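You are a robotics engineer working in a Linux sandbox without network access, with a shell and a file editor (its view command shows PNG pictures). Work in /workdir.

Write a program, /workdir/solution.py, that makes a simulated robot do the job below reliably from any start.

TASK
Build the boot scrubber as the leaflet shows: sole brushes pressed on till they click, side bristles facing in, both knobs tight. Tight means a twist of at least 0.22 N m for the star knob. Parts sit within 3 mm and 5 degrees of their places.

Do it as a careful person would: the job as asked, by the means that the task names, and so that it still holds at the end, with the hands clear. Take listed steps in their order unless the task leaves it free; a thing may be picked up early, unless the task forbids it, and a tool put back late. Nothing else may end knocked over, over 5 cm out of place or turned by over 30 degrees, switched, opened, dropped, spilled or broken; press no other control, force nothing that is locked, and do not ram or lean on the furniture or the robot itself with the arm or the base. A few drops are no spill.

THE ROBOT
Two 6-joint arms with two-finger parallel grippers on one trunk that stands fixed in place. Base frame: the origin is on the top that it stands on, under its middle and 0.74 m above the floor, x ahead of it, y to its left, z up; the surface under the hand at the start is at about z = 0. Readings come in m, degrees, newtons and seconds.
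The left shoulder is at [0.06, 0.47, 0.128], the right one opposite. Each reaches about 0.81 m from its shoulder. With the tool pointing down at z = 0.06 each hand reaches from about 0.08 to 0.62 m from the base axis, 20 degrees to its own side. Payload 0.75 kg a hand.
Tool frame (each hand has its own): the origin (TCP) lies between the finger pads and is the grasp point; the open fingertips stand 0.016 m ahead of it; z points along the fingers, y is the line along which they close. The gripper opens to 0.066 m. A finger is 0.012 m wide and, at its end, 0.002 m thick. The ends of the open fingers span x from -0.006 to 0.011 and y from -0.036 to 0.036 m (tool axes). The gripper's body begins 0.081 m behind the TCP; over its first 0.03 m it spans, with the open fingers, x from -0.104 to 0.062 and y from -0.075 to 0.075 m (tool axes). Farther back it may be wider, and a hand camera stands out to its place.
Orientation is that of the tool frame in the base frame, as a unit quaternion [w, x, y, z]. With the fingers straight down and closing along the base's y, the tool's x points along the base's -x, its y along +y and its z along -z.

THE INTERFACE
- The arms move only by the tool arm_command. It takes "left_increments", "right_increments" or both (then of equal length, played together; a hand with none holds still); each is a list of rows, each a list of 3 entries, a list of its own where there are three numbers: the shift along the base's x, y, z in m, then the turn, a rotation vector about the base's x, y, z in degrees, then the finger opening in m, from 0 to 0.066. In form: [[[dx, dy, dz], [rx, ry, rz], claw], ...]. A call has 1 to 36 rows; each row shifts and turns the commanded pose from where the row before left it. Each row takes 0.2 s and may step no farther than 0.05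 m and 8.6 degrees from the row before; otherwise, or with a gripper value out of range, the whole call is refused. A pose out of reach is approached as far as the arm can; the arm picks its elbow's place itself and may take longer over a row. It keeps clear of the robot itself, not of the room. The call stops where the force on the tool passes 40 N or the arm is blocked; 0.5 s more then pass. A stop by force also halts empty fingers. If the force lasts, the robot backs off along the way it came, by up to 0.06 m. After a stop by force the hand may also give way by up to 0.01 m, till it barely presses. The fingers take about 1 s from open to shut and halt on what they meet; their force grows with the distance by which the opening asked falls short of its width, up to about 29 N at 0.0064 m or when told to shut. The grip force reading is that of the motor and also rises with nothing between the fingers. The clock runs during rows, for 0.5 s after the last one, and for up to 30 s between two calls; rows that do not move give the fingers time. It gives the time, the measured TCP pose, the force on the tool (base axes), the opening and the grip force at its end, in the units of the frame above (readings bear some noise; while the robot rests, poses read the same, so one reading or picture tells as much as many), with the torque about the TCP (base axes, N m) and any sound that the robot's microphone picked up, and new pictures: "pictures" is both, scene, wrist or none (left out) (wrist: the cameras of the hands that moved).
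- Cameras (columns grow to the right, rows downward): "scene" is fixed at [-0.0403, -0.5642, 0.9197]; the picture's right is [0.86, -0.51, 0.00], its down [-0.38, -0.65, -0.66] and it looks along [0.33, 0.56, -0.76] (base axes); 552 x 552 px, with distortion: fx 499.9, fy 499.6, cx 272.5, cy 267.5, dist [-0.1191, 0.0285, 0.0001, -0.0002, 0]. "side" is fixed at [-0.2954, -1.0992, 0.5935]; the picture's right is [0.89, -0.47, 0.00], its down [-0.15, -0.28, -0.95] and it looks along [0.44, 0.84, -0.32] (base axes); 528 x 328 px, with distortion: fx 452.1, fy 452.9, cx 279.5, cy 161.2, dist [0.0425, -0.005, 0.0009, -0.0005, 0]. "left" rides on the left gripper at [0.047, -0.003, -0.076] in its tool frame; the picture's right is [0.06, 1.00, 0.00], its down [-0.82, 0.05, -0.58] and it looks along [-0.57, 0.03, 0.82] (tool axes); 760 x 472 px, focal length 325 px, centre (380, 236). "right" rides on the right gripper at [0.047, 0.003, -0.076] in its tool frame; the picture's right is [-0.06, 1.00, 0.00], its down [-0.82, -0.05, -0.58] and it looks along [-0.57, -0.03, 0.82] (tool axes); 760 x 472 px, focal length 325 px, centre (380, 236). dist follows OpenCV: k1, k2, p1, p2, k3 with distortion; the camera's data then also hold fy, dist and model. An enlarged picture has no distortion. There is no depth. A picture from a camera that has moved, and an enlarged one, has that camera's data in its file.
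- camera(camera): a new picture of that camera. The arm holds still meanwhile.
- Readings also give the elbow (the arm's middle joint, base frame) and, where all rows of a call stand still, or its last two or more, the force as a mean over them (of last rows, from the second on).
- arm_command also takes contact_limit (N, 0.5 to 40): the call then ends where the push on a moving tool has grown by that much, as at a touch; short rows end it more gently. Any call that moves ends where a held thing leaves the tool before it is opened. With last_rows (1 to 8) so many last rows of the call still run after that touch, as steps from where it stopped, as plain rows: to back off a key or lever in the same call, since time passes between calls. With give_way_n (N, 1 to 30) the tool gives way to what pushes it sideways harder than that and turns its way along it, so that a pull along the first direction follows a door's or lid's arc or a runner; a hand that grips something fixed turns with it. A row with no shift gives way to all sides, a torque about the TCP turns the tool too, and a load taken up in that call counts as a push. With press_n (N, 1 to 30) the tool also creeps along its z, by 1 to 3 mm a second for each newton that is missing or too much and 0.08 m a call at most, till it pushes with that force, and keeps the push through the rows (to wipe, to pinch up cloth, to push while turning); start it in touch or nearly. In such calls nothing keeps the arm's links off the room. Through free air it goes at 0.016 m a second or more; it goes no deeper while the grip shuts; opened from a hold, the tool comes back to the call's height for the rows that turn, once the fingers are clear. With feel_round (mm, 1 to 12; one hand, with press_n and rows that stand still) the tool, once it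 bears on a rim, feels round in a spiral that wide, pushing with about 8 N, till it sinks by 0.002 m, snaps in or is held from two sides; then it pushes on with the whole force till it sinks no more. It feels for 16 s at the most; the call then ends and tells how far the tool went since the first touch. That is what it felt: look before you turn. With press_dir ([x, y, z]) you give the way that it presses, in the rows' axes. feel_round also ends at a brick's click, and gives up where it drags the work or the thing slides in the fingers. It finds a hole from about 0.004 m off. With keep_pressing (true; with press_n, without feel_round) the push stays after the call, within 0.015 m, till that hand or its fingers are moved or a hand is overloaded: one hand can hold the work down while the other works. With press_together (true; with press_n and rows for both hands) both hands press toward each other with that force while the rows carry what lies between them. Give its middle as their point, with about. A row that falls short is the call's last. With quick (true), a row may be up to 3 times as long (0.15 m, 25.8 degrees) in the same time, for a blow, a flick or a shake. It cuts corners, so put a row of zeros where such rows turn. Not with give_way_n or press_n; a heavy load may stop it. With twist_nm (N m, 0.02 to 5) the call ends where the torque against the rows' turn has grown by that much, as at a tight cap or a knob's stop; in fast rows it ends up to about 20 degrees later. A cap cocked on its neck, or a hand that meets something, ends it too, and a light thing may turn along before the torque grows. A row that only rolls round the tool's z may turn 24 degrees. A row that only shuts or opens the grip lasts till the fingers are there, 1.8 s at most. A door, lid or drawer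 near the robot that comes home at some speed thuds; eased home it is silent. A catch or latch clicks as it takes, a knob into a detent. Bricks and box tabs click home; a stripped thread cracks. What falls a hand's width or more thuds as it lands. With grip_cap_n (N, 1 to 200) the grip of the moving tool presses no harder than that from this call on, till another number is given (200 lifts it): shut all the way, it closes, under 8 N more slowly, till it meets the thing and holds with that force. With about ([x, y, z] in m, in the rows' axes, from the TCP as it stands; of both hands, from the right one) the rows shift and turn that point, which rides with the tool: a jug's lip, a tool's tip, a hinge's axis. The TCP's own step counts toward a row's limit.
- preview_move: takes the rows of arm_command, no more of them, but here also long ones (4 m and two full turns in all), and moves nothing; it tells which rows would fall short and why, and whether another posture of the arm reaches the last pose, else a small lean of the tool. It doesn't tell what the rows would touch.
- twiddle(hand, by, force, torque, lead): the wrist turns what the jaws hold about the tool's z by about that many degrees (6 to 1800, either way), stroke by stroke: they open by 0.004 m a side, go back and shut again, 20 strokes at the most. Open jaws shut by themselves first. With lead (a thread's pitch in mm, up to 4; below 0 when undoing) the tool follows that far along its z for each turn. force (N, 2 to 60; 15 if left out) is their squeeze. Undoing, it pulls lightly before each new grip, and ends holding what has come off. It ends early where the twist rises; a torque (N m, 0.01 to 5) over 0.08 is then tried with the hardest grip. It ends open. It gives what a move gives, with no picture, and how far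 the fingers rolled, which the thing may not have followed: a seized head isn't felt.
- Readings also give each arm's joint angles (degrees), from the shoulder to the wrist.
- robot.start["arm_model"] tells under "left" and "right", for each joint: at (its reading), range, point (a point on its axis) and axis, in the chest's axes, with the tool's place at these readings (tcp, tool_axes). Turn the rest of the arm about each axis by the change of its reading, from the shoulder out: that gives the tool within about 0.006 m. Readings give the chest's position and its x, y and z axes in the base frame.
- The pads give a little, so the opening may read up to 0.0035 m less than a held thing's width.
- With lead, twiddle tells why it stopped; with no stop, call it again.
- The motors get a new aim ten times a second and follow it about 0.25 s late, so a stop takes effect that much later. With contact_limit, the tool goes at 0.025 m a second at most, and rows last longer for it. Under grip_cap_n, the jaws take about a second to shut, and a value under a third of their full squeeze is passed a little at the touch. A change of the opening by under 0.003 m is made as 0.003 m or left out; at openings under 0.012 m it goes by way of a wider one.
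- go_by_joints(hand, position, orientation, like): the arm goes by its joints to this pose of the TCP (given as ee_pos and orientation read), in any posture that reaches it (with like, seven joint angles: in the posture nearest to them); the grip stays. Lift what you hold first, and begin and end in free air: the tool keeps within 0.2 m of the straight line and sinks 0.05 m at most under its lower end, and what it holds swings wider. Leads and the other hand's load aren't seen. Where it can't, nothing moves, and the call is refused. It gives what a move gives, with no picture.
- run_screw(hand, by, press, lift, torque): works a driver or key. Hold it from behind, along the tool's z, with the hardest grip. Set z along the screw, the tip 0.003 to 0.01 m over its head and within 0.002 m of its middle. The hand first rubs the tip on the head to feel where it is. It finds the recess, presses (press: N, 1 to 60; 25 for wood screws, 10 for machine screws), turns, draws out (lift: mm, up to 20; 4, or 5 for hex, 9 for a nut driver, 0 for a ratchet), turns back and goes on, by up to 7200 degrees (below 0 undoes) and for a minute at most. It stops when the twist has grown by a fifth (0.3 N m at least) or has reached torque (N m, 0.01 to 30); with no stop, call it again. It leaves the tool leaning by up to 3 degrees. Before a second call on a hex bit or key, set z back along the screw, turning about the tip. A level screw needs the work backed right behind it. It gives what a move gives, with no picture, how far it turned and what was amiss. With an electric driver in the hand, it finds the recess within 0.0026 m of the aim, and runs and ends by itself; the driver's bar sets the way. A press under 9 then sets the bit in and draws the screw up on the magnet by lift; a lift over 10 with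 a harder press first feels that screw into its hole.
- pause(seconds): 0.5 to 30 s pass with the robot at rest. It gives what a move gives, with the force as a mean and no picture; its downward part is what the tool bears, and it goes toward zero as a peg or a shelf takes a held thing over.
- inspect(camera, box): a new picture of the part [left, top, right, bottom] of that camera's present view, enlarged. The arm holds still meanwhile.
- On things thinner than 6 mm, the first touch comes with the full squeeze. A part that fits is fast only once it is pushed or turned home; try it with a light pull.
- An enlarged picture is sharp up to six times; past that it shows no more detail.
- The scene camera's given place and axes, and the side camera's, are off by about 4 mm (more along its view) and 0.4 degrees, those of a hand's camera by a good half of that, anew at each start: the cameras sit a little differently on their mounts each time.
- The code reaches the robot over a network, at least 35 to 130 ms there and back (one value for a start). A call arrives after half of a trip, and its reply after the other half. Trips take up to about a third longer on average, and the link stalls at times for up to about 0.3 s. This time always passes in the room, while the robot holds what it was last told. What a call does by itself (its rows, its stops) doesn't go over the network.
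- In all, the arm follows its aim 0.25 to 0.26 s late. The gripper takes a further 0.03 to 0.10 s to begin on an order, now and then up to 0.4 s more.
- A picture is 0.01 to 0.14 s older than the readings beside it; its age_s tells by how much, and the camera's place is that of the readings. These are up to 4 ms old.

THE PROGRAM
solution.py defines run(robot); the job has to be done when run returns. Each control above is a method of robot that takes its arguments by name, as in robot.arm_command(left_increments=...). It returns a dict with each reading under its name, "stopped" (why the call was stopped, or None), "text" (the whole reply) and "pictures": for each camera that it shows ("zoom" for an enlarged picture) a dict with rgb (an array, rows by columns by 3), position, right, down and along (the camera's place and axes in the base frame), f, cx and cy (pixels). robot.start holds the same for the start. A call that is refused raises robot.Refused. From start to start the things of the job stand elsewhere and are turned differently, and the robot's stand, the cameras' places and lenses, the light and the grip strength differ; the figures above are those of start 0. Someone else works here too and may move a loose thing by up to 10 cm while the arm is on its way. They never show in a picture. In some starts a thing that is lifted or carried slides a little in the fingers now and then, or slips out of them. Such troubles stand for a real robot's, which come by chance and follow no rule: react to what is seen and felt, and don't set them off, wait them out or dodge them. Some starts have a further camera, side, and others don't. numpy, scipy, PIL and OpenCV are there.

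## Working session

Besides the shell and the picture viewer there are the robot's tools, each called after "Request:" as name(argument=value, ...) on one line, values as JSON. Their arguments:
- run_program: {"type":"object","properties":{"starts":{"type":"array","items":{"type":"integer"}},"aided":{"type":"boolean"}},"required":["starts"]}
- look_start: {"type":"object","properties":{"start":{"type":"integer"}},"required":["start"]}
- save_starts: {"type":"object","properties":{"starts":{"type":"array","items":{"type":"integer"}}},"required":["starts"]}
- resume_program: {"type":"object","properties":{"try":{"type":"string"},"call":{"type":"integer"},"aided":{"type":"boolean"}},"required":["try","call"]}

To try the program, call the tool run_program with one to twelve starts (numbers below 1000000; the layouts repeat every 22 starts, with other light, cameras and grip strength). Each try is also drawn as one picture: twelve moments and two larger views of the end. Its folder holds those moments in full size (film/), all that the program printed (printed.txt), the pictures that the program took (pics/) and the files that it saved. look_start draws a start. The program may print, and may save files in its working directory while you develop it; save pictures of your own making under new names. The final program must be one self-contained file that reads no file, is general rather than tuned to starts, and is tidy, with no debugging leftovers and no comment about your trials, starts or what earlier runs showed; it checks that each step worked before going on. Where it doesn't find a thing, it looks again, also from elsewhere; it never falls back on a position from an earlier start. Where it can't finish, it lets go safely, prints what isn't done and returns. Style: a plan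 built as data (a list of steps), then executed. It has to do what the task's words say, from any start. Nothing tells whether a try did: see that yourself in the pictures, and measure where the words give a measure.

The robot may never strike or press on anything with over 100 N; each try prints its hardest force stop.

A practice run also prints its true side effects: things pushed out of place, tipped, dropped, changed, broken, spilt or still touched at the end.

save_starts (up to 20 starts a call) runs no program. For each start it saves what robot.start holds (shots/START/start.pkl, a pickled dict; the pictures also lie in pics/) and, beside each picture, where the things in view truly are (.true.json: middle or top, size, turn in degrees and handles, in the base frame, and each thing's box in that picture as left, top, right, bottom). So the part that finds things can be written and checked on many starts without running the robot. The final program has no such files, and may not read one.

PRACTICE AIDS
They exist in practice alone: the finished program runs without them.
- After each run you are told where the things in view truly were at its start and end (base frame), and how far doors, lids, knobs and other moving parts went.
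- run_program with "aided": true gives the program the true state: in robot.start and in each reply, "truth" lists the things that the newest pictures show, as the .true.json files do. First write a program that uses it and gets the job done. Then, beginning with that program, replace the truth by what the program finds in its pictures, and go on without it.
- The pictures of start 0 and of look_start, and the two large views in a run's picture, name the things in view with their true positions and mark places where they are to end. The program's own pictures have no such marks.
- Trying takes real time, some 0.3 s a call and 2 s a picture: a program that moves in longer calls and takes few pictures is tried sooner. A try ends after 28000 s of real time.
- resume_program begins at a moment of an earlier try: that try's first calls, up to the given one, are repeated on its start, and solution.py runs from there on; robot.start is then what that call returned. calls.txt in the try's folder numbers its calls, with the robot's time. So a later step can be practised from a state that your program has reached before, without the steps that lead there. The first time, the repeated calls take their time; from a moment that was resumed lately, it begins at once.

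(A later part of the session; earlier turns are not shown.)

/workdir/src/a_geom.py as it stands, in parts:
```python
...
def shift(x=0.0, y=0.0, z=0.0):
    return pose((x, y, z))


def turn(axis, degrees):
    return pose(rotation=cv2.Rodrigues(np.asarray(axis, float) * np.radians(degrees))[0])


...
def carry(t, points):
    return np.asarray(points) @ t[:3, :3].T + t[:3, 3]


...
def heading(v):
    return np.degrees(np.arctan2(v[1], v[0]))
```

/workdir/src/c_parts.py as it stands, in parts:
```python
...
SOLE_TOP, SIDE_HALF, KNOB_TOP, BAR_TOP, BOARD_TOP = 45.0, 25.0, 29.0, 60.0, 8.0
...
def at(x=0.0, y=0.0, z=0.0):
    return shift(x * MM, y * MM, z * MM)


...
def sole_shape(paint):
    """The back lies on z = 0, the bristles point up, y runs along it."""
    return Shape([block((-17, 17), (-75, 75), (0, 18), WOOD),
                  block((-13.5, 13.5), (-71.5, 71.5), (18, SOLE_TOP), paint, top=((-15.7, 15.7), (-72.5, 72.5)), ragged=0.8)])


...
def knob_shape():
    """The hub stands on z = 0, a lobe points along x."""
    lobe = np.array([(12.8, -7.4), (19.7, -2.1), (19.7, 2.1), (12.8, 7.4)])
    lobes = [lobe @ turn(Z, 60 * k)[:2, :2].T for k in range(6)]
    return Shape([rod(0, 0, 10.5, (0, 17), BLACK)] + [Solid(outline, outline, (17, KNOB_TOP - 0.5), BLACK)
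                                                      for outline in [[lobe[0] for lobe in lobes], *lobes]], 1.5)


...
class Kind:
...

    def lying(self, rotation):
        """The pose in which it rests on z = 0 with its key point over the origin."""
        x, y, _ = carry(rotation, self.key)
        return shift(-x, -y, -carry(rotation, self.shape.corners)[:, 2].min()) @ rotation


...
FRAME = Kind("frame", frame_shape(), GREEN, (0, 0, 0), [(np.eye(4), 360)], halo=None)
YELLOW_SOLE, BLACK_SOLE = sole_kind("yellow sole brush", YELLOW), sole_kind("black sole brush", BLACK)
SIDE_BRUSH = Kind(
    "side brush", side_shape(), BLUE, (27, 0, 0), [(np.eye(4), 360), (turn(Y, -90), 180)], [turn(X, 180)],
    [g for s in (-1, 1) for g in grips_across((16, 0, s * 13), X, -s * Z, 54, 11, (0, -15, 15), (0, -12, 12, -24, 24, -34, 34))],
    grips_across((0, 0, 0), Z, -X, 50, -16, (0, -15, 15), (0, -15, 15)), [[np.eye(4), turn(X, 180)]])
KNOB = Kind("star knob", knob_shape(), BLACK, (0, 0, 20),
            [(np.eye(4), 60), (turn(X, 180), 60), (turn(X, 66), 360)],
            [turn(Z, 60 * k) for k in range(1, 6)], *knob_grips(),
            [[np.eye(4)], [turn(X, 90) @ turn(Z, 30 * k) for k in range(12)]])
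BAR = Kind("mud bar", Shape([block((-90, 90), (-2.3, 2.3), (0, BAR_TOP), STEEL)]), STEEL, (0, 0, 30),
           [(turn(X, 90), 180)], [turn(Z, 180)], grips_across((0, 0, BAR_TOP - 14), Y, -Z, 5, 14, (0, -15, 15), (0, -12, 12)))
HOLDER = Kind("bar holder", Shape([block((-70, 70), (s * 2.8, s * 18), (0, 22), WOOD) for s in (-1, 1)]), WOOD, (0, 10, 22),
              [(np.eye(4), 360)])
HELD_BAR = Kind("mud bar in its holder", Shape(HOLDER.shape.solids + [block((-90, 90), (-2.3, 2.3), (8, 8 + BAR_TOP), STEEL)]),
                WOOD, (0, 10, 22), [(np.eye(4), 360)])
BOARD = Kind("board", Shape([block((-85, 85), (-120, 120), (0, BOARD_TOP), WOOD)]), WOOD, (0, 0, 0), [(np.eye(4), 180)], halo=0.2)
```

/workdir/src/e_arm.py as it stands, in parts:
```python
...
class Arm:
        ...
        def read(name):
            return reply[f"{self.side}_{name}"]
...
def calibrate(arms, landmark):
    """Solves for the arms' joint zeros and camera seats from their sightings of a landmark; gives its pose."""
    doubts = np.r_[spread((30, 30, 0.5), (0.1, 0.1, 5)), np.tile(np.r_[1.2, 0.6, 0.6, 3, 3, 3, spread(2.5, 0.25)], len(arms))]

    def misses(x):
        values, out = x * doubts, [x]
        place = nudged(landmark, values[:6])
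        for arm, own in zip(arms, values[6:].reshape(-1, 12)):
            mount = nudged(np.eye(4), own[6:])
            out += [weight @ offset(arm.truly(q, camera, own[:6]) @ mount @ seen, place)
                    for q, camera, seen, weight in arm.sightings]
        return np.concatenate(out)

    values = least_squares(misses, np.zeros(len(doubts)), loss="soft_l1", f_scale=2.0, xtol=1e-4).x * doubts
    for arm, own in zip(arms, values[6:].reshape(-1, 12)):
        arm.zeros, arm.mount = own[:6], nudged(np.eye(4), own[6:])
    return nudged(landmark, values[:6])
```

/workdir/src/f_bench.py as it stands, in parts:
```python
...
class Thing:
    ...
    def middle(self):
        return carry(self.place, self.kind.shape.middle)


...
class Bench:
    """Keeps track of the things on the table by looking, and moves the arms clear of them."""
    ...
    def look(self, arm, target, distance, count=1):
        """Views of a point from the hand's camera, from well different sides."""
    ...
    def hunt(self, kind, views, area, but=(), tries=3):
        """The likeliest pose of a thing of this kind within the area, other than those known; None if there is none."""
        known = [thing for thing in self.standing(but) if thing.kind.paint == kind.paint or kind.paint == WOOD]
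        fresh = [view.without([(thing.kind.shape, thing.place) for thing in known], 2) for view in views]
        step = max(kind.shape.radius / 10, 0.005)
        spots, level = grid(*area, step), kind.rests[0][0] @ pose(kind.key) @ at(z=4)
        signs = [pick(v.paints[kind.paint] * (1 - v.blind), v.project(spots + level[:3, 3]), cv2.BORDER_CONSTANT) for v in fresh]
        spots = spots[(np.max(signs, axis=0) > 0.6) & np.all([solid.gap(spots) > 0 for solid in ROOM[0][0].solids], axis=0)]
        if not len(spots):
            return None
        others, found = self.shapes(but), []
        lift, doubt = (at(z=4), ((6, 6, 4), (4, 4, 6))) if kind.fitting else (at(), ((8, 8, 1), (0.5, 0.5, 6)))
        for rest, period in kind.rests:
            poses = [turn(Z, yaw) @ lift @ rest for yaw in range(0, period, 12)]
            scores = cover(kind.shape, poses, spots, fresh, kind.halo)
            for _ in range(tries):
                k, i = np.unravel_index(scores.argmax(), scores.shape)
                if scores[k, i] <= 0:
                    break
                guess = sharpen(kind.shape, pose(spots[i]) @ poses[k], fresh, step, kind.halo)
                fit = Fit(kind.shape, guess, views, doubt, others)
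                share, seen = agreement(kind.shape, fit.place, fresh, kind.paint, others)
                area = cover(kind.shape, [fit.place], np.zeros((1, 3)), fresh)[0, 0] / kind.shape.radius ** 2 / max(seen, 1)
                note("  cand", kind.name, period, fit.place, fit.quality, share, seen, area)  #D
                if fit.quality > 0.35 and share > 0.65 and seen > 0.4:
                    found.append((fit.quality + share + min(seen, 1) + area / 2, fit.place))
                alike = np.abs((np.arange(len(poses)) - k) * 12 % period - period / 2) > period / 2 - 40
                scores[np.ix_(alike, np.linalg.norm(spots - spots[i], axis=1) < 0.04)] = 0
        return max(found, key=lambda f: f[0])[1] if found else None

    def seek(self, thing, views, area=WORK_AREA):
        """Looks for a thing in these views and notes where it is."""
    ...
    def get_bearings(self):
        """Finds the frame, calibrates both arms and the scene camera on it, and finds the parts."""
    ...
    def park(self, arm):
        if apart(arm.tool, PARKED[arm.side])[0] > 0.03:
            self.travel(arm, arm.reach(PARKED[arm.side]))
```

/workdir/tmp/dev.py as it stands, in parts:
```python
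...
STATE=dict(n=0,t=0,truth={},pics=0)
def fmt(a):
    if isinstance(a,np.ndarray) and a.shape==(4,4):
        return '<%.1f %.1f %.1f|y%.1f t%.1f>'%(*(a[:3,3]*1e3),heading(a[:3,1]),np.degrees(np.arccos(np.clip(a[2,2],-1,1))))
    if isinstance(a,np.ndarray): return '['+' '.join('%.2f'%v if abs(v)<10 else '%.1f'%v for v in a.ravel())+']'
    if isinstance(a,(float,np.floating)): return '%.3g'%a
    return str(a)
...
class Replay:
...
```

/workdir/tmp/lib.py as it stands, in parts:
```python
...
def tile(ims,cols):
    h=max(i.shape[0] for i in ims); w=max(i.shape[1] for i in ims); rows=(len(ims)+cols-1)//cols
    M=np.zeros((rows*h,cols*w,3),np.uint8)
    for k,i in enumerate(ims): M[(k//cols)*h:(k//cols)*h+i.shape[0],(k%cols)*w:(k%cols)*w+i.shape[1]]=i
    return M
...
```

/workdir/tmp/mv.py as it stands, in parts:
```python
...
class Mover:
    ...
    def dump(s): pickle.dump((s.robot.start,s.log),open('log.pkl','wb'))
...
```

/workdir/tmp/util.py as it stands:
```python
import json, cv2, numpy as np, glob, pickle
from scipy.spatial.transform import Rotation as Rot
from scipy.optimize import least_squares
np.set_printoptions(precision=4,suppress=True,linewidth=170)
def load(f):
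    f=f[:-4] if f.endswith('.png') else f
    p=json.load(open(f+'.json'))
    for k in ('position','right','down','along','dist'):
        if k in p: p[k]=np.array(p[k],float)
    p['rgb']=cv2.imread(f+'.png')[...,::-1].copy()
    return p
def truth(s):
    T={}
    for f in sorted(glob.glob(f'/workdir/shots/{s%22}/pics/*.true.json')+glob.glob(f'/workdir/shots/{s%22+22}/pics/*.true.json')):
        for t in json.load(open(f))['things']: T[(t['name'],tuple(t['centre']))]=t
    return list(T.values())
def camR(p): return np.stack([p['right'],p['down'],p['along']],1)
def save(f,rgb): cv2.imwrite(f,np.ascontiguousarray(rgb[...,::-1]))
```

```bash
cd /workdir; cat > tmp/mk9.py <<'E'
# cache the close-look views of run 009 (picture, camera, white, arm bodies)
import sys; sys.path.insert(0,'/workdir/tmp')
from dev import *
import dev, io
s=int(sys.argv[1]); dev.LOG=io.StringIO()
r=Replay(f'/workdir/runs/009_start{s}')
out=[]
orig=Bench.masked
def masked(self,view,margin):
    v=orig(self,view,margin)
    out.append(dict(n=STATE['n'],rgb=v.rgb,f=v.f,cx=v.centre[0]+.5,cy=v.centre[1]+.5,camera=v.camera,blind=v.blind,slack=v.slack))
    return v
Bench.masked=masked
b=Bench(r); close=[]
try:
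    b.get_bearings(); stock=[(t.kind.name,t.place) for t in (b.frame,b.board,b.holder,*b.parts)]; nb=len(out)
    for t in b.parts:
        if t.place is None: continue
        arm=b.right if t.middle[1]<-.02 else b.left; m=t.middle
        v=b.look(arm,m,.24 if t.kind is not KNOB else .18,2); close.append((t.kind.name,m,len(out)-2))
        b.seek(t,v,((m[0]-.07,m[0]+.07),(m[1]-.07,m[1]+.07)))
        if arm is b.right: b.park(arm)
except (End,Setback) as e: print(e)
pickle.dump(dict(views=out,stock=stock,close=close,nb=nb,white=dict(scene=b.scene_white,left=b.left.white,right=b.right.white)),open(f'/workdir/tmp/v9_{s}.pkl','wb'))
print(s,len(out),nb,[c[0] for c in close])
E
(python3 tmp/mk9.py 0; python3 tmp/mk9.py 3) & (python3 tmp/mk9.py 10; python3 tmp/mk9.py 17); wait
```

```text
there is no clear way
10 22 20 ['yellow sole brush']
0 34 20 ['yellow sole brush', 'side brush', 'side brush', 'black sole brush', 'black sole brush', 'star knob', 'star knob']
17 37 21 ['yellow sole brush', 'side brush', 'side brush', 'black sole brush', 'black sole brush', 'star knob', 'star knob', 'mud bar']
3 36 20 ['yellow sole brush', 'side brush', 'side brush', 'black sole brush', 'black sole brush', 'star knob', 'star knob', 'mud bar']
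```

```bash
cd /workdir; cat >> tmp/lib.py <<'E'
def views9(s):
    D=pickle.load(open(f'/workdir/tmp/v9_{s}.pkl','rb')); V=[]
    for d in D['views']:
        v=View(d,d['camera'],table_colour(d['rgb']) if 0 else D['white']['scene'] if d['slack'][0]==.3 else D['white']['left'] if d['camera'][1,3]>-0.0 else D['white']['right'],d['slack']); v.blind=d['blind']; V.append(v)
    D['V']=V
    return D
def crop(v,centre,rad,things=(),size=380,wire=False):
    c=v.project(np.array(centre)); r=rad*v.f/np.linalg.norm(v.camera[:3,3]-centre); k=size/(2*r)
    M=np.array([[k,0,size/2-k*c[0]],[0,k,size/2-k*c[1]]]); im=cv2.warpAffine(v.rgb,M,(size,size),flags=cv2.INTER_CUBIC)
    im=np.clip(255*(im/255.)**.7,0,255).astype(np.uint8)
    for i,(sh,pl) in enumerate(things):
        e=Edges(v,sh,pl,[t for j,t in enumerate(things) if j!=i],reach=3)
        m=e.pull(np.zeros(len(e.index)),1.0)[2]
        for p,mm in zip(e.pixels,m): cv2.circle(im,tuple(((p*k+M[:,2])*16).astype(int).tolist()),14,(255,0,255) if mm>.1 else (255,255,0),-1,cv2.LINE_AA,4)
    return im
E
cat > tmp/t20.py <<'E'
import sys; sys.path.insert(0,'/workdir/tmp')
from dev import *
D=views9(0); V=D['V']
print([(n,fmt(p)) for n,p in D['stock']])
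ims=[]
for i,c in ((3,(.288,.417)),(4,(.284,.353))):
    k=D['close'][i][2]; pl=shift(*c,.008)@turn(Z,-94+180)
    for v in V[k:k+2]: ims.append(crop(v,np.array([*c,.03]),.09,[(BLACK_SOLE.shape,pl)],600))
save('tmp/a.jpg',tile(ims,2))
E
python3 tmp/t20.py
```

```text
[('frame', '<290.7 105.6 3.3|y-1.8 t0.2>'), ('board', '<323.0 348.4 1.4|y175.8 t0.3>'), ('bar holder', 'None'), ('yellow sole brush', '<362.7 481.0 17.2|y173.8 t91.6>'), ('side brush', '<321.4 -122.7 32.7|y178.1 t5.0>'), ('side brush', '<184.2 -183.4 34.1|y16.2 t0.7>'), ('black sole brush', '<287.1 420.8 6.5|y176.1 t4.7>'), ('black sole brush', '<282.1 356.5 6.9|y175.9 t4.3>'), ('star knob', '<548.7 397.2 1.0|y110.6 t1.5>'), ('star knob', '<274.9 294.3 8.1|y96.7 t1.5>'), ('mud bar', 'None')]
```

View /workdir/tmp/a.jpg

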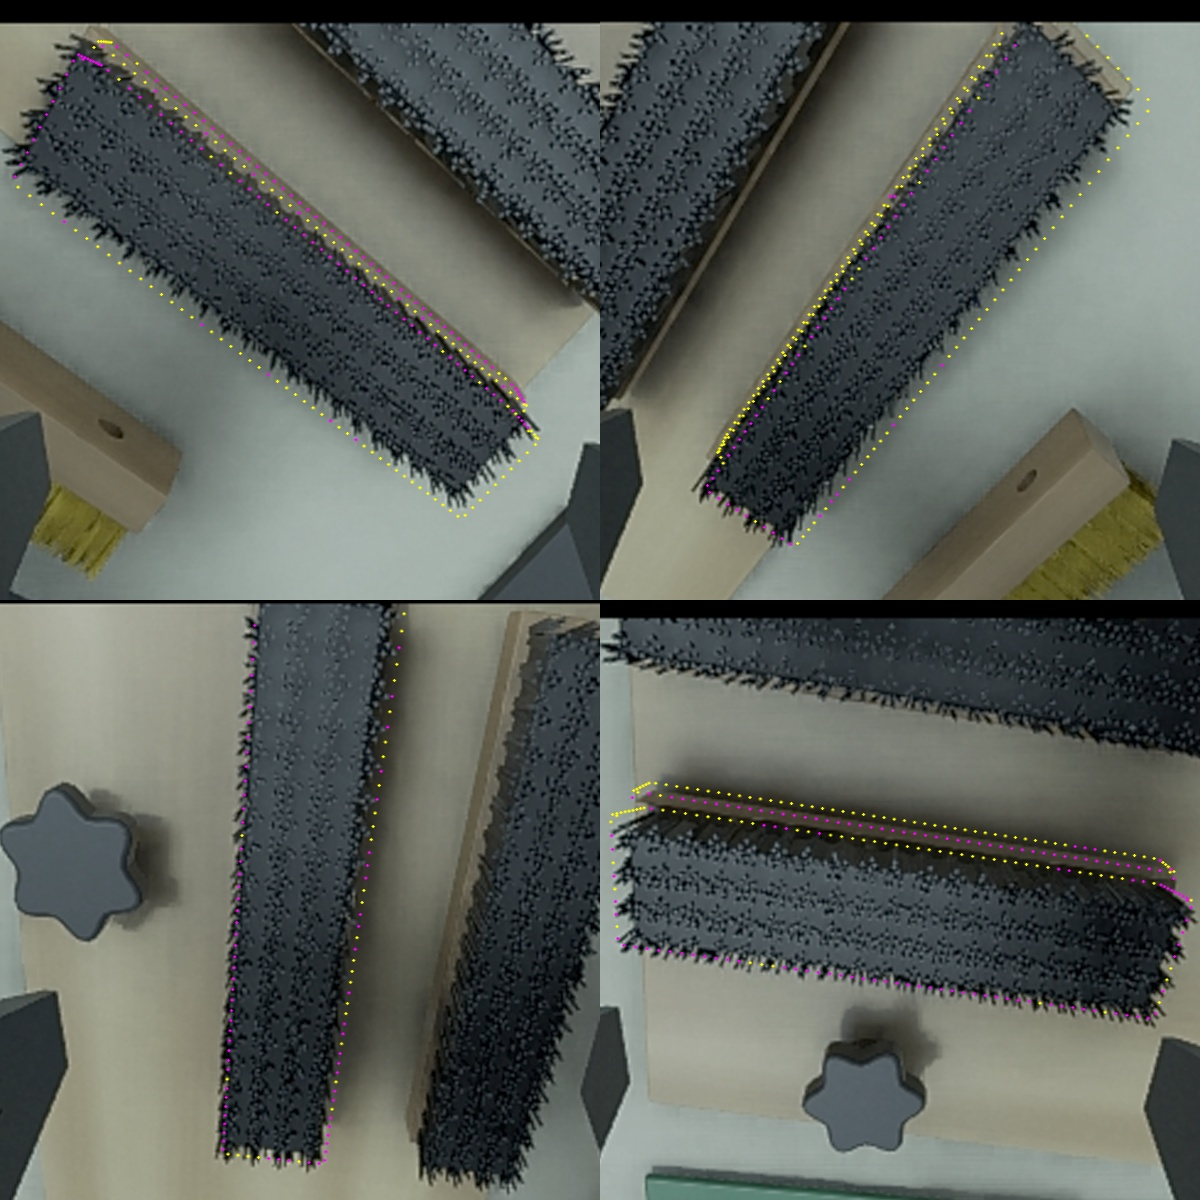

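```bash
cd /workdir; cat > tmp/t20.py <<'E'
import sys; sys.path.insert(0,'/workdir/tmp')
from dev import *
ims=[]
for s,i,K in ((3,3,BLACK_SOLE),(3,4,BLACK_SOLE),(17,0,YELLOW_SOLE)):
    D=views9(s); V=D['V']; k=D['close'][i][2]; st=[p for n,p in D['stock'] if n==K.name]
    pl=min(st,key=lambda p:np.linalg.norm(carry(p,K.shape.middle)-D['close'][i][1]))
    wood=Shape(K.shape.solids[:1])
    f=Fit(K.shape,pl,V[k:k+2],(5,3)); print(fmt(f.place),f.quality)
    for v,c in zip(V[k:k+2],f.cameras): ims.append(crop(v.seen_from(c),carry(f.place,K.shape.middle),.08,[(K.shape,f.place)],500))
save('tmp/a.jpg',tile(ims,3))
E
python3 tmp/t20.py
```

```text
<378.3 480.4 23.8|y-126.8 t94.1> 0.7861012124096255
<332.8 389.9 29.4|y-22.6 t94.5> 0.8202930632182308
<312.8 493.4 12.2|y-168.8 t92.2> 0.9248754299358469
```

View /workdir/tmp/a.jpg

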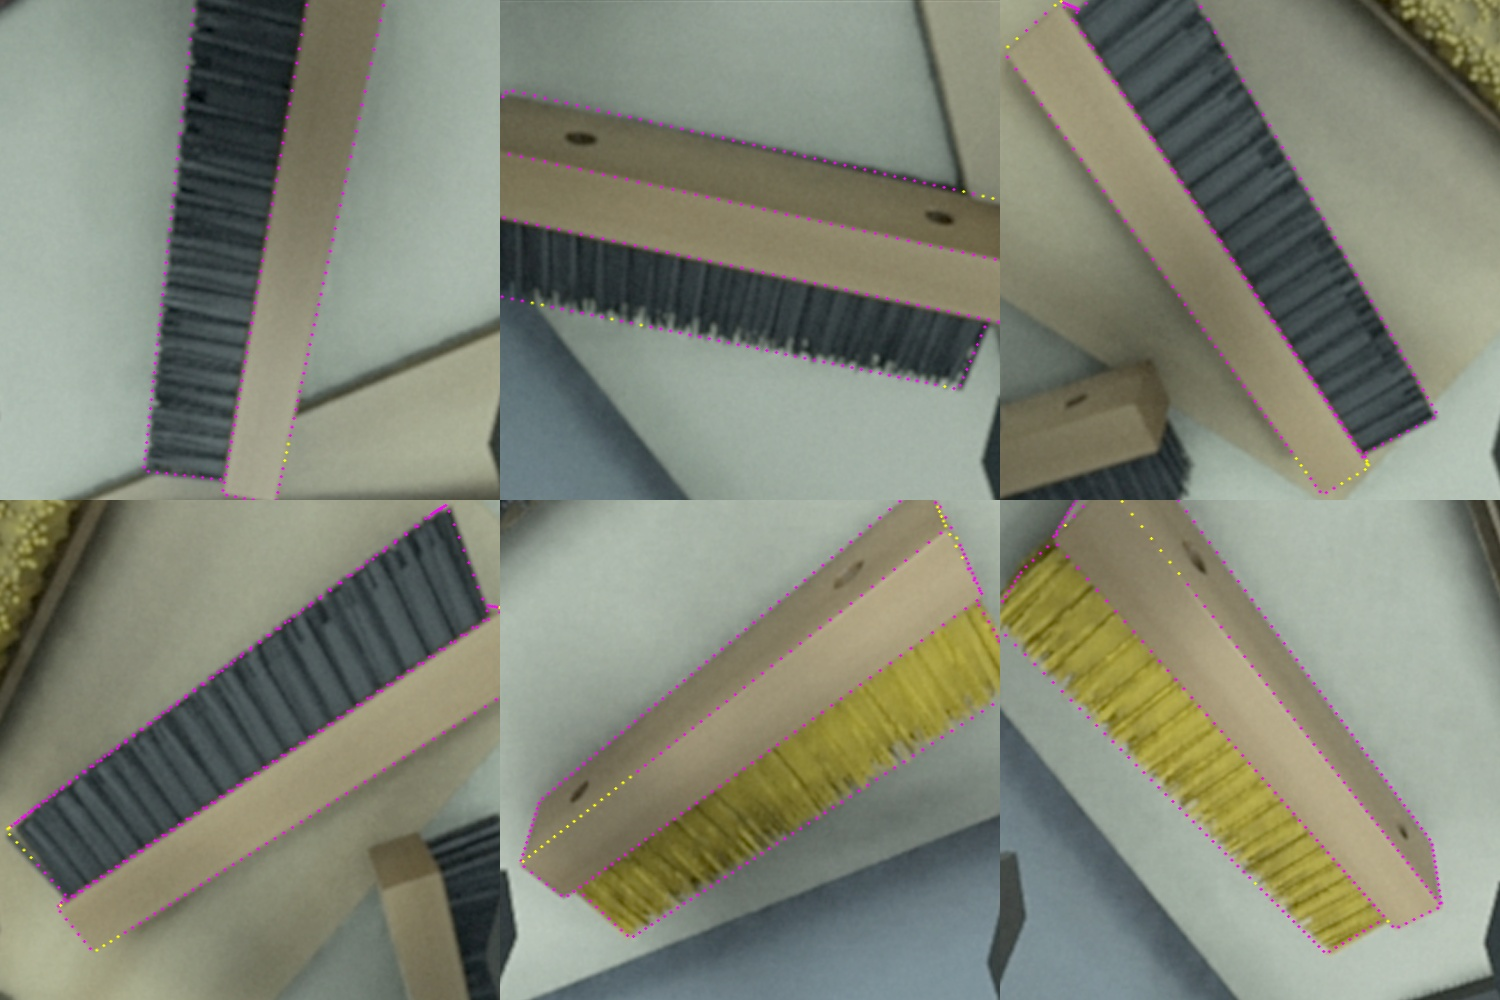

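```bash
cd /workdir; cat > tmp/t20.py <<'E'
import sys; sys.path.insert(0,'/workdir/tmp')
from dev import *
G=[]
for s in (0,3,10,17):
    D=views9(s); V=D['V']; print(s,[fmt(p) for n,p in D['stock'][:3] if p is not None])
    for name,m,k in D['close']:
        if 'sole' not in name: continue
        st=[p for n,p in D['stock'] if n==name and p is not None]
        pl=min(st,key=lambda p:np.linalg.norm(carry(p,YELLOW_SOLE.shape.middle)-m))
        if pl[2,2]>.9: G.append((s,name,pl,V[k:k+2]))
def shp(paint,w0,w1,l1,zc,w2,l2):
    return Shape([block((-17, 17), (-75, 75), (0, 18), WOOD),
                  block((-w0, w0), (-71.5, 71.5), (18, zc), paint, top=((-w1, w1), (-l1, l1)), ragged=0.8),
                  block((-w1, w1), (-l1, l1), (zc, 45), paint, top=((-w2, w2), (-l2, l2)), ragged=0.8)])
for P in [(13.5,15.3,72.3,40,15.7,72.5),(13.5,14.5,72,40,14.5,72),(13.5,14.5,72,40,13,70.5),(13.5,14,71.5,40,14,71.5),(14,14,71,40,12.5,69.5),(14.5,14.5,71.5,39,13,70)]:
    print(P)
    for s,name,pl,vs in G:
        f=Fit(shp(YELLOW if 'yel' in name else BLACK,*P),pl,vs,((6,6,6),(4,4,6))); print('   ',s,name[:5],fmt(f.place),'%.2f'%f.quality)
E
python3 tmp/t20.py
```

```text
0 ['<290.7 105.6 3.3|y-1.8 t0.2>', '<323.0 348.4 1.4|y175.8 t0.3>']
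3 ['<276.3 105.4 3.5|y2.4 t0.3>', '<356.6 347.8 2.1|y177.9 t0.0>', '<462.6 133.0 3.9|y15.8 t0.8>']
10 ['<278.7 115.0 -0.7|y-3.2 t0.5>', '<272.8 -188.0 1.1|y-102.8 t0.5>', '<481.9 69.6 -0.1|y-178.9 t1.4>']
17 ['<272.1 110.8 -2.7|y-179.2 t0.4>', '<340.9 351.2 -3.5|y-174.9 t0.5>', '<448.9 130.5 -1.5|y0.6 t0.6>']
(13.5, 15.3, 72.3, 40, 15.7, 72.5)
    0 black <290.9 415.3 0.3|y176.1 t0.7> 0.75
    0 black <286.2 358.4 2.1|y176.0 t11.1> 0.51
    3 yello <315.5 290.9 3.0|y178.0 t7.6> 0.65
    10 yello <294.3 287.1 -0.8|y179.9 t1.8> 0.81
    17 black <296.6 413.5 -3.5|y-174.7 t1.1> 0.63
(13.5, 14.5, 72, 40, 14.5, 72)
    0 black <289.7 415.0 6.8|y176.3 t3.1> 0.72
    0 black <284.2 357.3 6.5|y176.0 t7.3> 0.49
    3 yello <315.6 291.8 5.3|y178.1 t9.8> 0.67
    10 yello <295.8 292.6 4.8|y180.0 t5.6> 0.55
    17 black <296.6 413.3 -0.6|y-174.6 t1.2> 0.63
(13.5, 14.5, 72, 40, 13, 70.5)
    0 black <288.5 414.4 14.7|y175.9 t0.9> 0.71
    0 black <284.6 357.7 7.6|y176.6 t10.6> 0.51
    3 yello <316.1 292.5 10.1|y178.2 t11.2> 0.66
    10 yello <294.5 293.6 7.0|y179.0 t6.7> 0.50
    17 black <298.0 412.3 9.8|y-174.6 t1.6> 0.61
(13.5, 14, 71.5, 40, 14, 71.5)
    0 black <290.2 414.8 6.9|y176.2 t2.1> 0.71
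    0 black <284.4 357.4 7.7|y176.0 t7.4> 0.48
    3 yello <315.7 292.0 7.5|y178.1 t9.9> 0.66
    10 yello <295.8 293.3 7.8|y179.5 t6.0> 0.53
    17 black <296.0 413.1 0.7|y-174.4 t2.2> 0.61
(14, 14, 71, 40, 12.5, 69.5)
    0 black <289.2 414.3 14.8|y175.7 t1.9> 0.71
    0 black <285.4 357.3 5.4|y176.0 t13.3> 0.54
    3 yello <316.2 292.5 12.1|y178.2 t11.4> 0.63
    10 yello <295.5 287.0 9.5|y179.8 t0.5> 0.61
    17 black <296.8 412.5 7.5|y-174.6 t1.1> 0.64
(14.5, 14.5, 71.5, 39, 13, 70)
    0 black <289.4 414.5 12.3|y175.7 t2.5> 0.74
    0 black <285.5 357.4 5.5|y176.2 t14.4> 0.50
    3 yello <315.6 292.4 9.7|y178.2 t11.2> 0.56
    10 yello <294.6 290.5 7.5|y179.3 t2.5> 0.55
    17 black <296.7 413.0 3.1|y-174.8 t1.6> 0.65
```

```bash
cd /workdir; cat > tmp/t20.py <<'E'
import sys; sys.path.insert(0,'/workdir/tmp')
from dev import *
ims=[]
for s,ids in ((17,(5,6)),(3,(5,6))):
    D=views9(s); V=D['V']
    for i in ids:
        name,m,k=D['close'][i]
        for v in V[k:k+2]: ims.append(crop(v,m,.04,[],260))
for s in (17,3):
    D=views9(s); V=D['V'];name,m,k=D['close'][7]
    for v in V[k:k+2]: ims.append(crop(v,m,.11,[],260))
save('tmp/a.jpg',tile(ims,4))
E
python3 tmp/t20.py
```

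```text
(no output)
```

View /workdir/tmp/a.jpg

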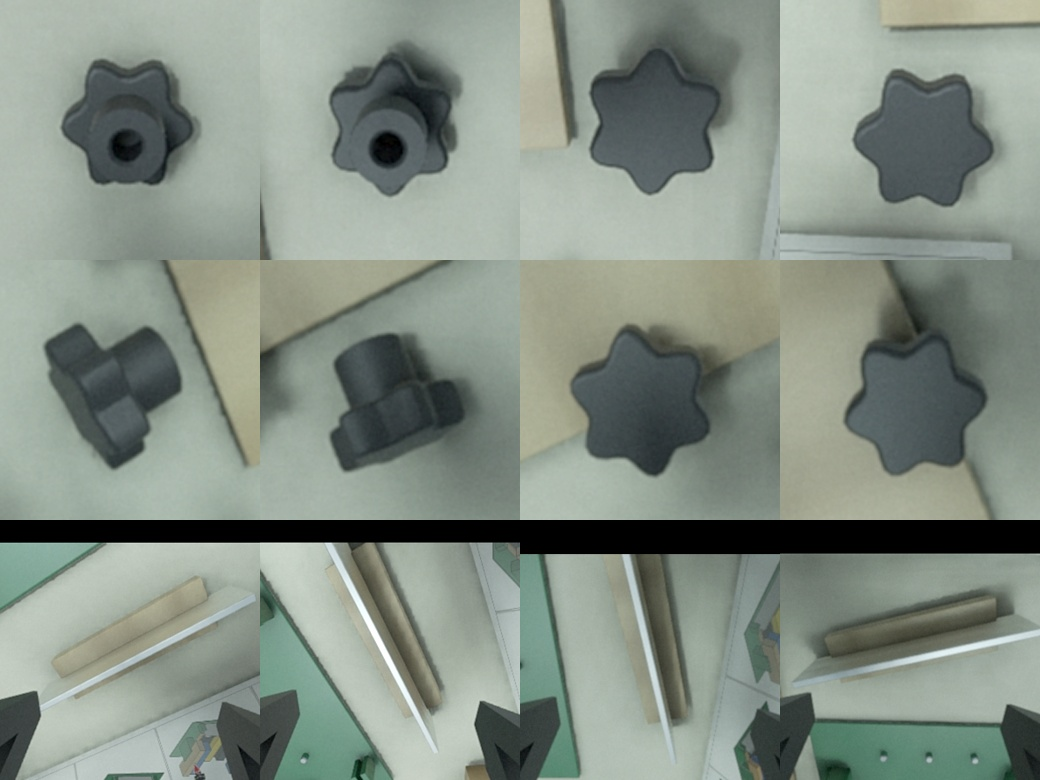

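```bash
cd /workdir; cat > tmp/t20.py <<'E'
import sys; sys.path.insert(0,'/workdir/tmp')
from dev import *
ims=[]
for s in (0,3,10,17):
    D=views9(s); V=D['V']
    b=[t for t in truth(s) if t['name']=='mud bar'][0]; pl=shift(*b['centre'][:2],.008)@turn(Z,b['yaw'])
    m=carry(pl,[0,0,.06]); n=0
    for i,v in enumerate(V):
        if not v.shows(v.project(m)) or (i<D['nb']-7): continue
        pts=carry(pl,[(x,y,.06) for x in (-.05,0,.05) for y in np.linspace(-.008,.008,17)]); t=np.log(pick(v.tone,v.project(pts))).reshape(3,17,3)
        k=(t[...,2]+t[...,2]-t[...,0]).argmax(1); t=t[np.arange(3),k]
        print(s,i,' '.join('(a%.2f b%.2f g%.2f)'%(r-g,bb-g,g) for r,g,bb in t))
        if n<3: ims.append(crop(v,m,.11,[],260)); n+=1
    ims+= [np.zeros_like(ims[0])]*(3-n)
save('tmp/a.jpg',tile(ims,6))
E
python3 tmp/t20.py
```

```text
0 15 (a-0.05 b0.11 g-0.02) (a-0.04 b0.11 g-0.06) (a-0.02 b0.09 g0.14)
0 17 (a-0.08 b0.10 g-0.39) (a-0.08 b0.09 g-0.27) (a-0.07 b0.10 g-0.23)
0 18 (a-0.06 b0.09 g-0.31) (a-0.06 b0.09 g-0.29) (a-0.06 b0.08 g-0.18)
0 19 (a-0.05 b0.07 g-0.31) (a-0.04 b0.07 g-0.30) (a-0.05 b0.07 g-0.21)
0 30 (a-0.00 b0.08 g0.19) (a-0.02 b0.08 g0.12) (a-0.02 b0.01 g-0.07)
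3 15 (a-0.06 b0.10 g-0.23) (a-0.03 b0.10 g-0.07) (a-0.02 b0.10 g0.01)
3 17 (a-0.07 b0.03 g-0.44) (a-0.05 b0.03 g-0.36) (a-0.06 b0.02 g-0.25)
3 18 (a-0.05 b0.09 g-0.34) (a-0.05 b0.09 g-0.23) (a-0.03 b0.08 g-0.09)
3 19 (a-0.05 b0.07 g-0.30) (a-0.03 b0.07 g-0.26) (a-0.02 b0.07 g-0.08)
3 24 (a-0.06 b0.02 g-0.28) (a-0.05 b0.01 g-0.25) (a-0.07 b0.01 g-0.26)
3 33 (a-0.00 b0.09 g0.01) (a-0.01 b0.09 g0.03) (a-0.00 b0.08 g0.05)
3 34 (a-0.00 b0.10 g0.09) (a0.00 b0.09 g0.20) (a0.01 b0.09 g0.13)
3 35 (a-0.06 b0.10 g-0.28) (a0.01 b0.09 g0.19) (a0.01 b0.09 g0.29)
10 15 (a-0.02 b0.10 g0.21) (a0.00 b0.10 g0.26) (a-0.02 b0.10 g0.18)
10 17 (a-0.07 b0.04 g-0.34) (a-0.06 b0.04 g-0.19) (a-0.05 b0.03 g-0.17)
17 16 (a-0.06 b0.09 g-0.04) (a-0.03 b0.07 g0.04) (a-0.02 b0.07 g0.18)
17 18 (a-0.05 b0.03 g-0.23) (a-0.07 b0.04 g-0.26) (a-0.05 b0.03 g-0.15)
17 19 (a-0.06 b0.07 g-0.31) (a-0.05 b0.08 g-0.33) (a-0.06 b0.06 g-0.20)
17 20 (a-0.06 b0.05 g-0.33) (a-0.04 b0.03 g-0.35) (a-0.05 b0.04 g-0.19)
17 26 (a-0.06 b0.02 g-0.26) (a-0.07 b0.04 g-0.22) (a-0.04 b0.04 g-0.14)
17 33 (a-0.01 b0.08 g0.07) (a-0.02 b0.08 g0.03) (a-0.02 b0.07 g0.05)
17 35 (a-0.03 b0.08 g0.08) (a-0.03 b0.07 g0.03) (a-0.01 b0.07 g0.12)
17 36 (a0.00 b0.07 g0.34) (a0.05 b0.06 g0.38) (a0.00 b0.07 g0.26)
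```

View /workdir/tmp/a.jpg

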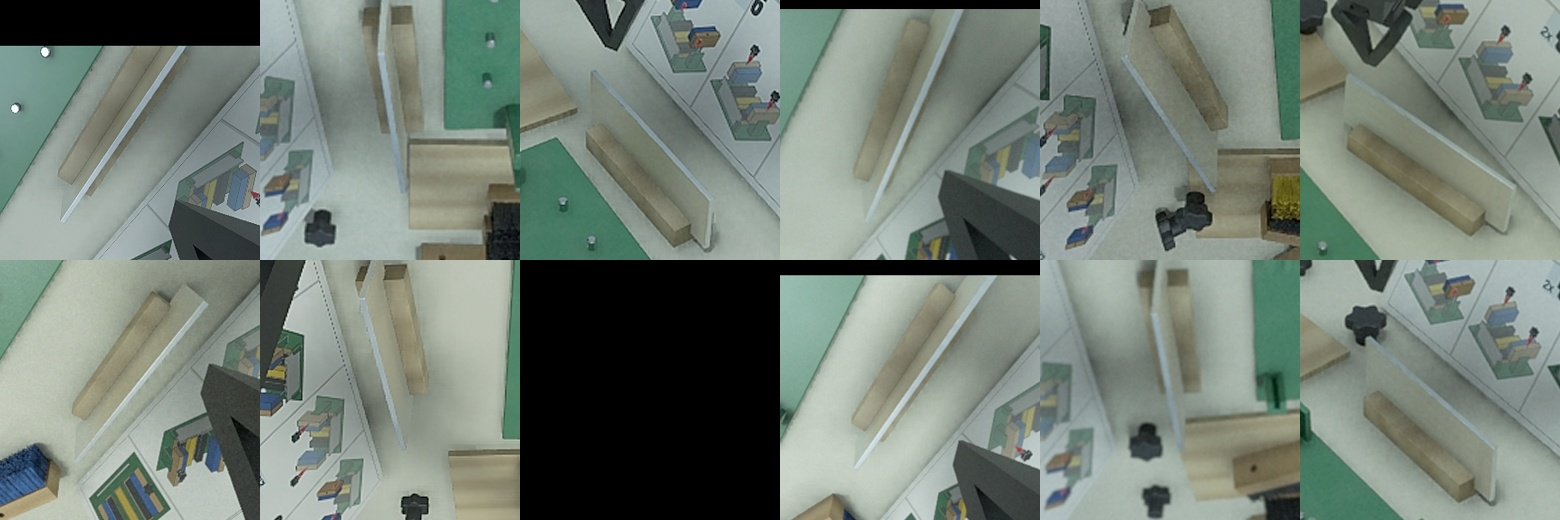

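```bash
cd /workdir; python3 - <<'E'
import re
def sub(f,a,b):
    s=open(f).read(); assert s.count(a)==1,(f,a,s.count(a)); open(f,'w').write(s.replace(a,b))
V='src/b_vision.py'; P='src/c_parts.py'; A='src/e_arm.py'; B='src/f_bench.py'
sub(V,"GREEN, WOOD, YELLOW, BLUE, BLACK, STEEL, HOLE = range(7)","GREEN, WOOD, YELLOW, BLUE, BLACK, STEEL, SHINE, HOLE = range(8)")
sub(V,"ramp(green, -1.5, -1.0), ramp(green, -0.9, -1.4)]","""ramp(green, -1.5, -1.0),
                       ramp(b - a, 0.02, 0.08) * ramp(strength, 0.3, 0.2) * ramp(green, -0.8, -0.5), ramp(dent, 0.25, 0.55)]""")
sub(V,"        yellow = hued(70, 98, 0.32)\n","        yellow = hued(70, 98, 0.32)\n        dent = cv2.morphologyEx(green, cv2.MORPH_BLACKHAT, np.ones((int(0.07 * self.f) | 1,) * 2))\n")
sub(V,"STEEL: 0.1, HOLE: 0}","STEEL: 0.1, HOLE: 0, SHINE: 3}")
sub(V,"proof = np.minimum(2 * view.paints[paint] - 1,","proof = np.minimum((4 if paint == SHINE else 2) * view.paints[paint] - 1,")
sub(P,"top=((-15.7, 15.7), (-72.5, 72.5))","top=((-14.4, 14.4), (-71.8, 71.8))")
sub(P,"""    return Shape([rod(0, 0, 10.5, (0, 17), BLACK)] + [Solid(outline, outline, (17, KNOB_TOP - 0.5), BLACK)
                                                      for outline in [[lobe[0] for lobe in lobes], *lobes]], 1.5)""",
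"""    star = [Solid(outline, outline, (17, KNOB_TOP - 0.5), BLACK) for outline in [[lobe[0] for lobe in lobes], *lobes]]
    return Shape([rod(0, 0, 10.5, (0, 17), BLACK), *star, rod(0, 0, 4.2, (-0.4, 0), HOLE)], 1.5)


def bar_solids(z):
    return [block((-90, 90), (-2.4, 2.4), (z, z + BAR_TOP - 0.3), STEEL),
            block((-90, 90), (-2.4, 2.4), (z + BAR_TOP - 0.3, z + BAR_TOP), SHINE)]""")
sub(P,"Shape([block((-90, 90), (-2.3, 2.3), (0, BAR_TOP), STEEL)]), STEEL,","Shape(bar_solids(0)), SHINE,")
sub(P,"[block((-90, 90), (-2.3, 2.3), (8, 8 + BAR_TOP), STEEL)]","bar_solids(8)")
sub(A,"""    doubts = np.r_[spread((30, 30, 0.5), (0.1, 0.1, 5))""","""    landmark = shift(*landmark[:2, 3]) @ turn(Z, heading(landmark[:3, 0]))
    doubts = np.r_[spread((30, 30, 0.5), (0.1, 0.1, 5))""")
sub(B,"""        lift, doubt = (at(z=4), ((6, 6, 4), (4, 4, 6))) if kind.fitting else (at(), ((8, 8, 1), (0.5, 0.5, 6)))
        for rest, period in kind.rests:
            poses = [turn(Z, yaw) @ lift @ rest for yaw in range(0, period, 12)]""","""        for rest, period in kind.rests:
            poses = [turn(Z, yaw) @ at(z=4 if kind.fitting else 0) @ rest for yaw in range(0, period, 12)]""")
sub(B,"""                fit = Fit(kind.shape, guess, views, doubt, others)
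                share, seen = agreement(kind.shape, fit.place, fresh, kind.paint, others)
""","""                fit = Fit(kind.shape, guess, views, kind.doubt(guess), others, axes=guess @ inv(rest))
                share, seen = agreement(kind.shape, fit.place, fresh, kind.paint, others)
                hole, hole_seen = agreement(kind.shape, fit.place, fresh, HOLE, others)
                afloat = max(0, abs(carry(fit.place, kind.shape.corners)[:, 2].min() / MM - 4) - 7)
""")
sub(B,"share, seen, area)  #D","share, seen, area, hole, hole_seen, afloat)  #D")
sub(B,"found.append((fit.quality + share + min(seen, 1) + area / 2, fit.place))","""merit = fit.quality + share + min(seen, 1) + area / 2 + (hole - 0.4) * min(hole_seen, 1) - afloat / 20
                    found.append((merit, fit.place))""")
sub(P,"""    def lying(self, rotation):""","""    def doubt(self, place):
        \"\"\"How far it may be from a pose at rest, in mm and degrees, along the axes that it has in that rest.\"\"\"
        if not self.fitting:
            return (8, 8, 1), (0.5, 0.5, 6)
        bristles_up = self.key[2] > 0.03 and place[2, 2] > 0.9
        return (6, 6, 4), (1, 0.1, 6) if bristles_up else (4, 4, 6)

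    def lying(self, rotation):""")
E
cat > tmp/t21.py <<'E'
import sys; sys.path.insert(0,'/workdir/tmp')
from dev import *
import dev,io
verbose=sys.argv[2:] 
K={k.name:k for k in (FRAME,BOARD,HOLDER,YELLOW_SOLE,BLACK_SOLE,SIDE_BRUSH,KNOB,BAR)}
for s in map(int,sys.argv[1].split(',')):
    D=views9(s); V=D['V']; b=Bench(Replay(f'/workdir/runs/009_start{s}'))
    for t,(n,p) in zip((b.frame,b.board,b.holder,*b.parts),D['stock']): t.place=p
    print('start',s)
    if not verbose: dev.LOG=io.StringIO()
    b.seek(b.parts[-1],V[D['nb']-7:D['nb']]); print('  survey bar',fmt(b.parts[-1].place))
    for name,m,k in D['close']:
        if verbose and not name.startswith(tuple(verbose)): continue
        t=min([t for t in b.parts if t.kind.name==name and t.place is not None],key=lambda t:np.linalg.norm(t.middle-m))
        old=t.place; b.seek(t,V[k:k+2],((m[0]-.05,m[0]+.05),(m[1]-.05,m[1]+.05))); print('  ',name,fmt(old),fmt(t.place))
E
python3 tmp/t21.py 0,3 > tmp/o1 & python3 tmp/t21.py 10,17 > tmp/o2; wait; cat tmp/o1 tmp/o2
```

```text
start 0
  survey bar <439.2 143.0 10.5|y0.8 t1.3>
   yellow sole brush <362.7 481.0 17.2|y173.8 t91.6> <366.3 479.0 18.0|y174.1 t91.1>
   side brush <321.4 -122.7 32.7|y178.1 t5.0> <320.9 -122.3 33.3|y178.4 t5.0>
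   side brush <184.2 -183.4 34.1|y16.2 t0.7> <185.2 -183.9 34.8|y16.1 t1.0>
   black sole brush <287.1 420.8 6.5|y176.1 t4.7> <289.3 387.3 25.1|y176.5 t67.9>
   black sole brush <282.1 356.5 6.9|y175.9 t4.3> <286.0 351.0 3.4|y176.2 t0.5>
   star knob <548.7 397.2 1.0|y110.6 t1.5> <549.4 390.7 -2.2|y109.8 t2.1>
   star knob <274.9 294.3 8.1|y96.7 t1.5> <275.2 290.2 5.3|y95.7 t5.4>
start 3
  survey bar <462.5 132.8 11.9|y15.8 t0.5>
   yellow sole brush <314.6 289.8 9.4|y178.4 t4.4> <321.1 287.5 17.2|y178.3 t0.8>
   side brush <339.1 -125.9 34.0|y-168.1 t0.5> <338.4 -125.7 34.2|y-167.9 t0.1>
   side brush <357.4 -212.0 33.7|y-168.0 t0.2> <356.8 -211.6 34.0|y-167.8 t0.1>
   black sole brush <376.7 483.8 23.4|y-127.0 t93.2> <377.7 480.4 23.4|y-126.9 t92.3>
   black sole brush <331.9 391.8 27.5|y-22.7 t89.8> <332.8 389.9 29.3|y-22.5 t94.5>
   star knob <489.6 385.0 12.7|y171.5 t65.2> <491.3 383.0 13.0|y179.2 t65.8>
   star knob <471.7 334.3 11.3|y133.3 t1.7> <472.0 333.1 6.9|y134.4 t6.6>
   mud bar <462.5 132.8 11.9|y15.8 t0.5> <464.8 132.3 10.2|y-164.3 t2.2>
start 10
  survey bar <482.2 70.0 7.3|y1.1 t1.6>
   yellow sole brush <293.5 287.6 10.0|y179.5 t1.0> <295.5 288.5 4.1|y179.9 t0.1>
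start 17
  survey bar <449.0 130.5 6.4|y0.7 t0.6>
   yellow sole brush <311.6 491.5 11.6|y-168.7 t92.7> <312.7 493.2 12.9|y-168.7 t92.0>
   side brush <264.7 -217.7 31.2|y-167.0 t3.0> <263.7 -215.8 31.9|y-167.1 t0.8>
   side brush <448.0 -110.1 23.2|y69.5 t0.6> <447.0 -109.7 24.1|y69.4 t0.3>
   black sole brush <294.1 416.0 1.0|y-174.7 t4.2> <301.2 382.7 32.2|y-175.3 t79.1>
   black sole brush <336.0 315.3 21.7|y-156.2 t93.7> <336.0 315.6 22.2|y-156.1 t92.9>
   star knob <501.7 433.3 24.2|y-58.4 t179.2> <502.1 432.5 23.5|y-57.9 t178.8>
   star knob <488.5 275.7 8.3|y-120.6 t62.9> <494.5 290.3 -5.8|y119.0 t2.3>
   mud bar <449.0 130.5 6.4|y0.7 t0.6> None
```

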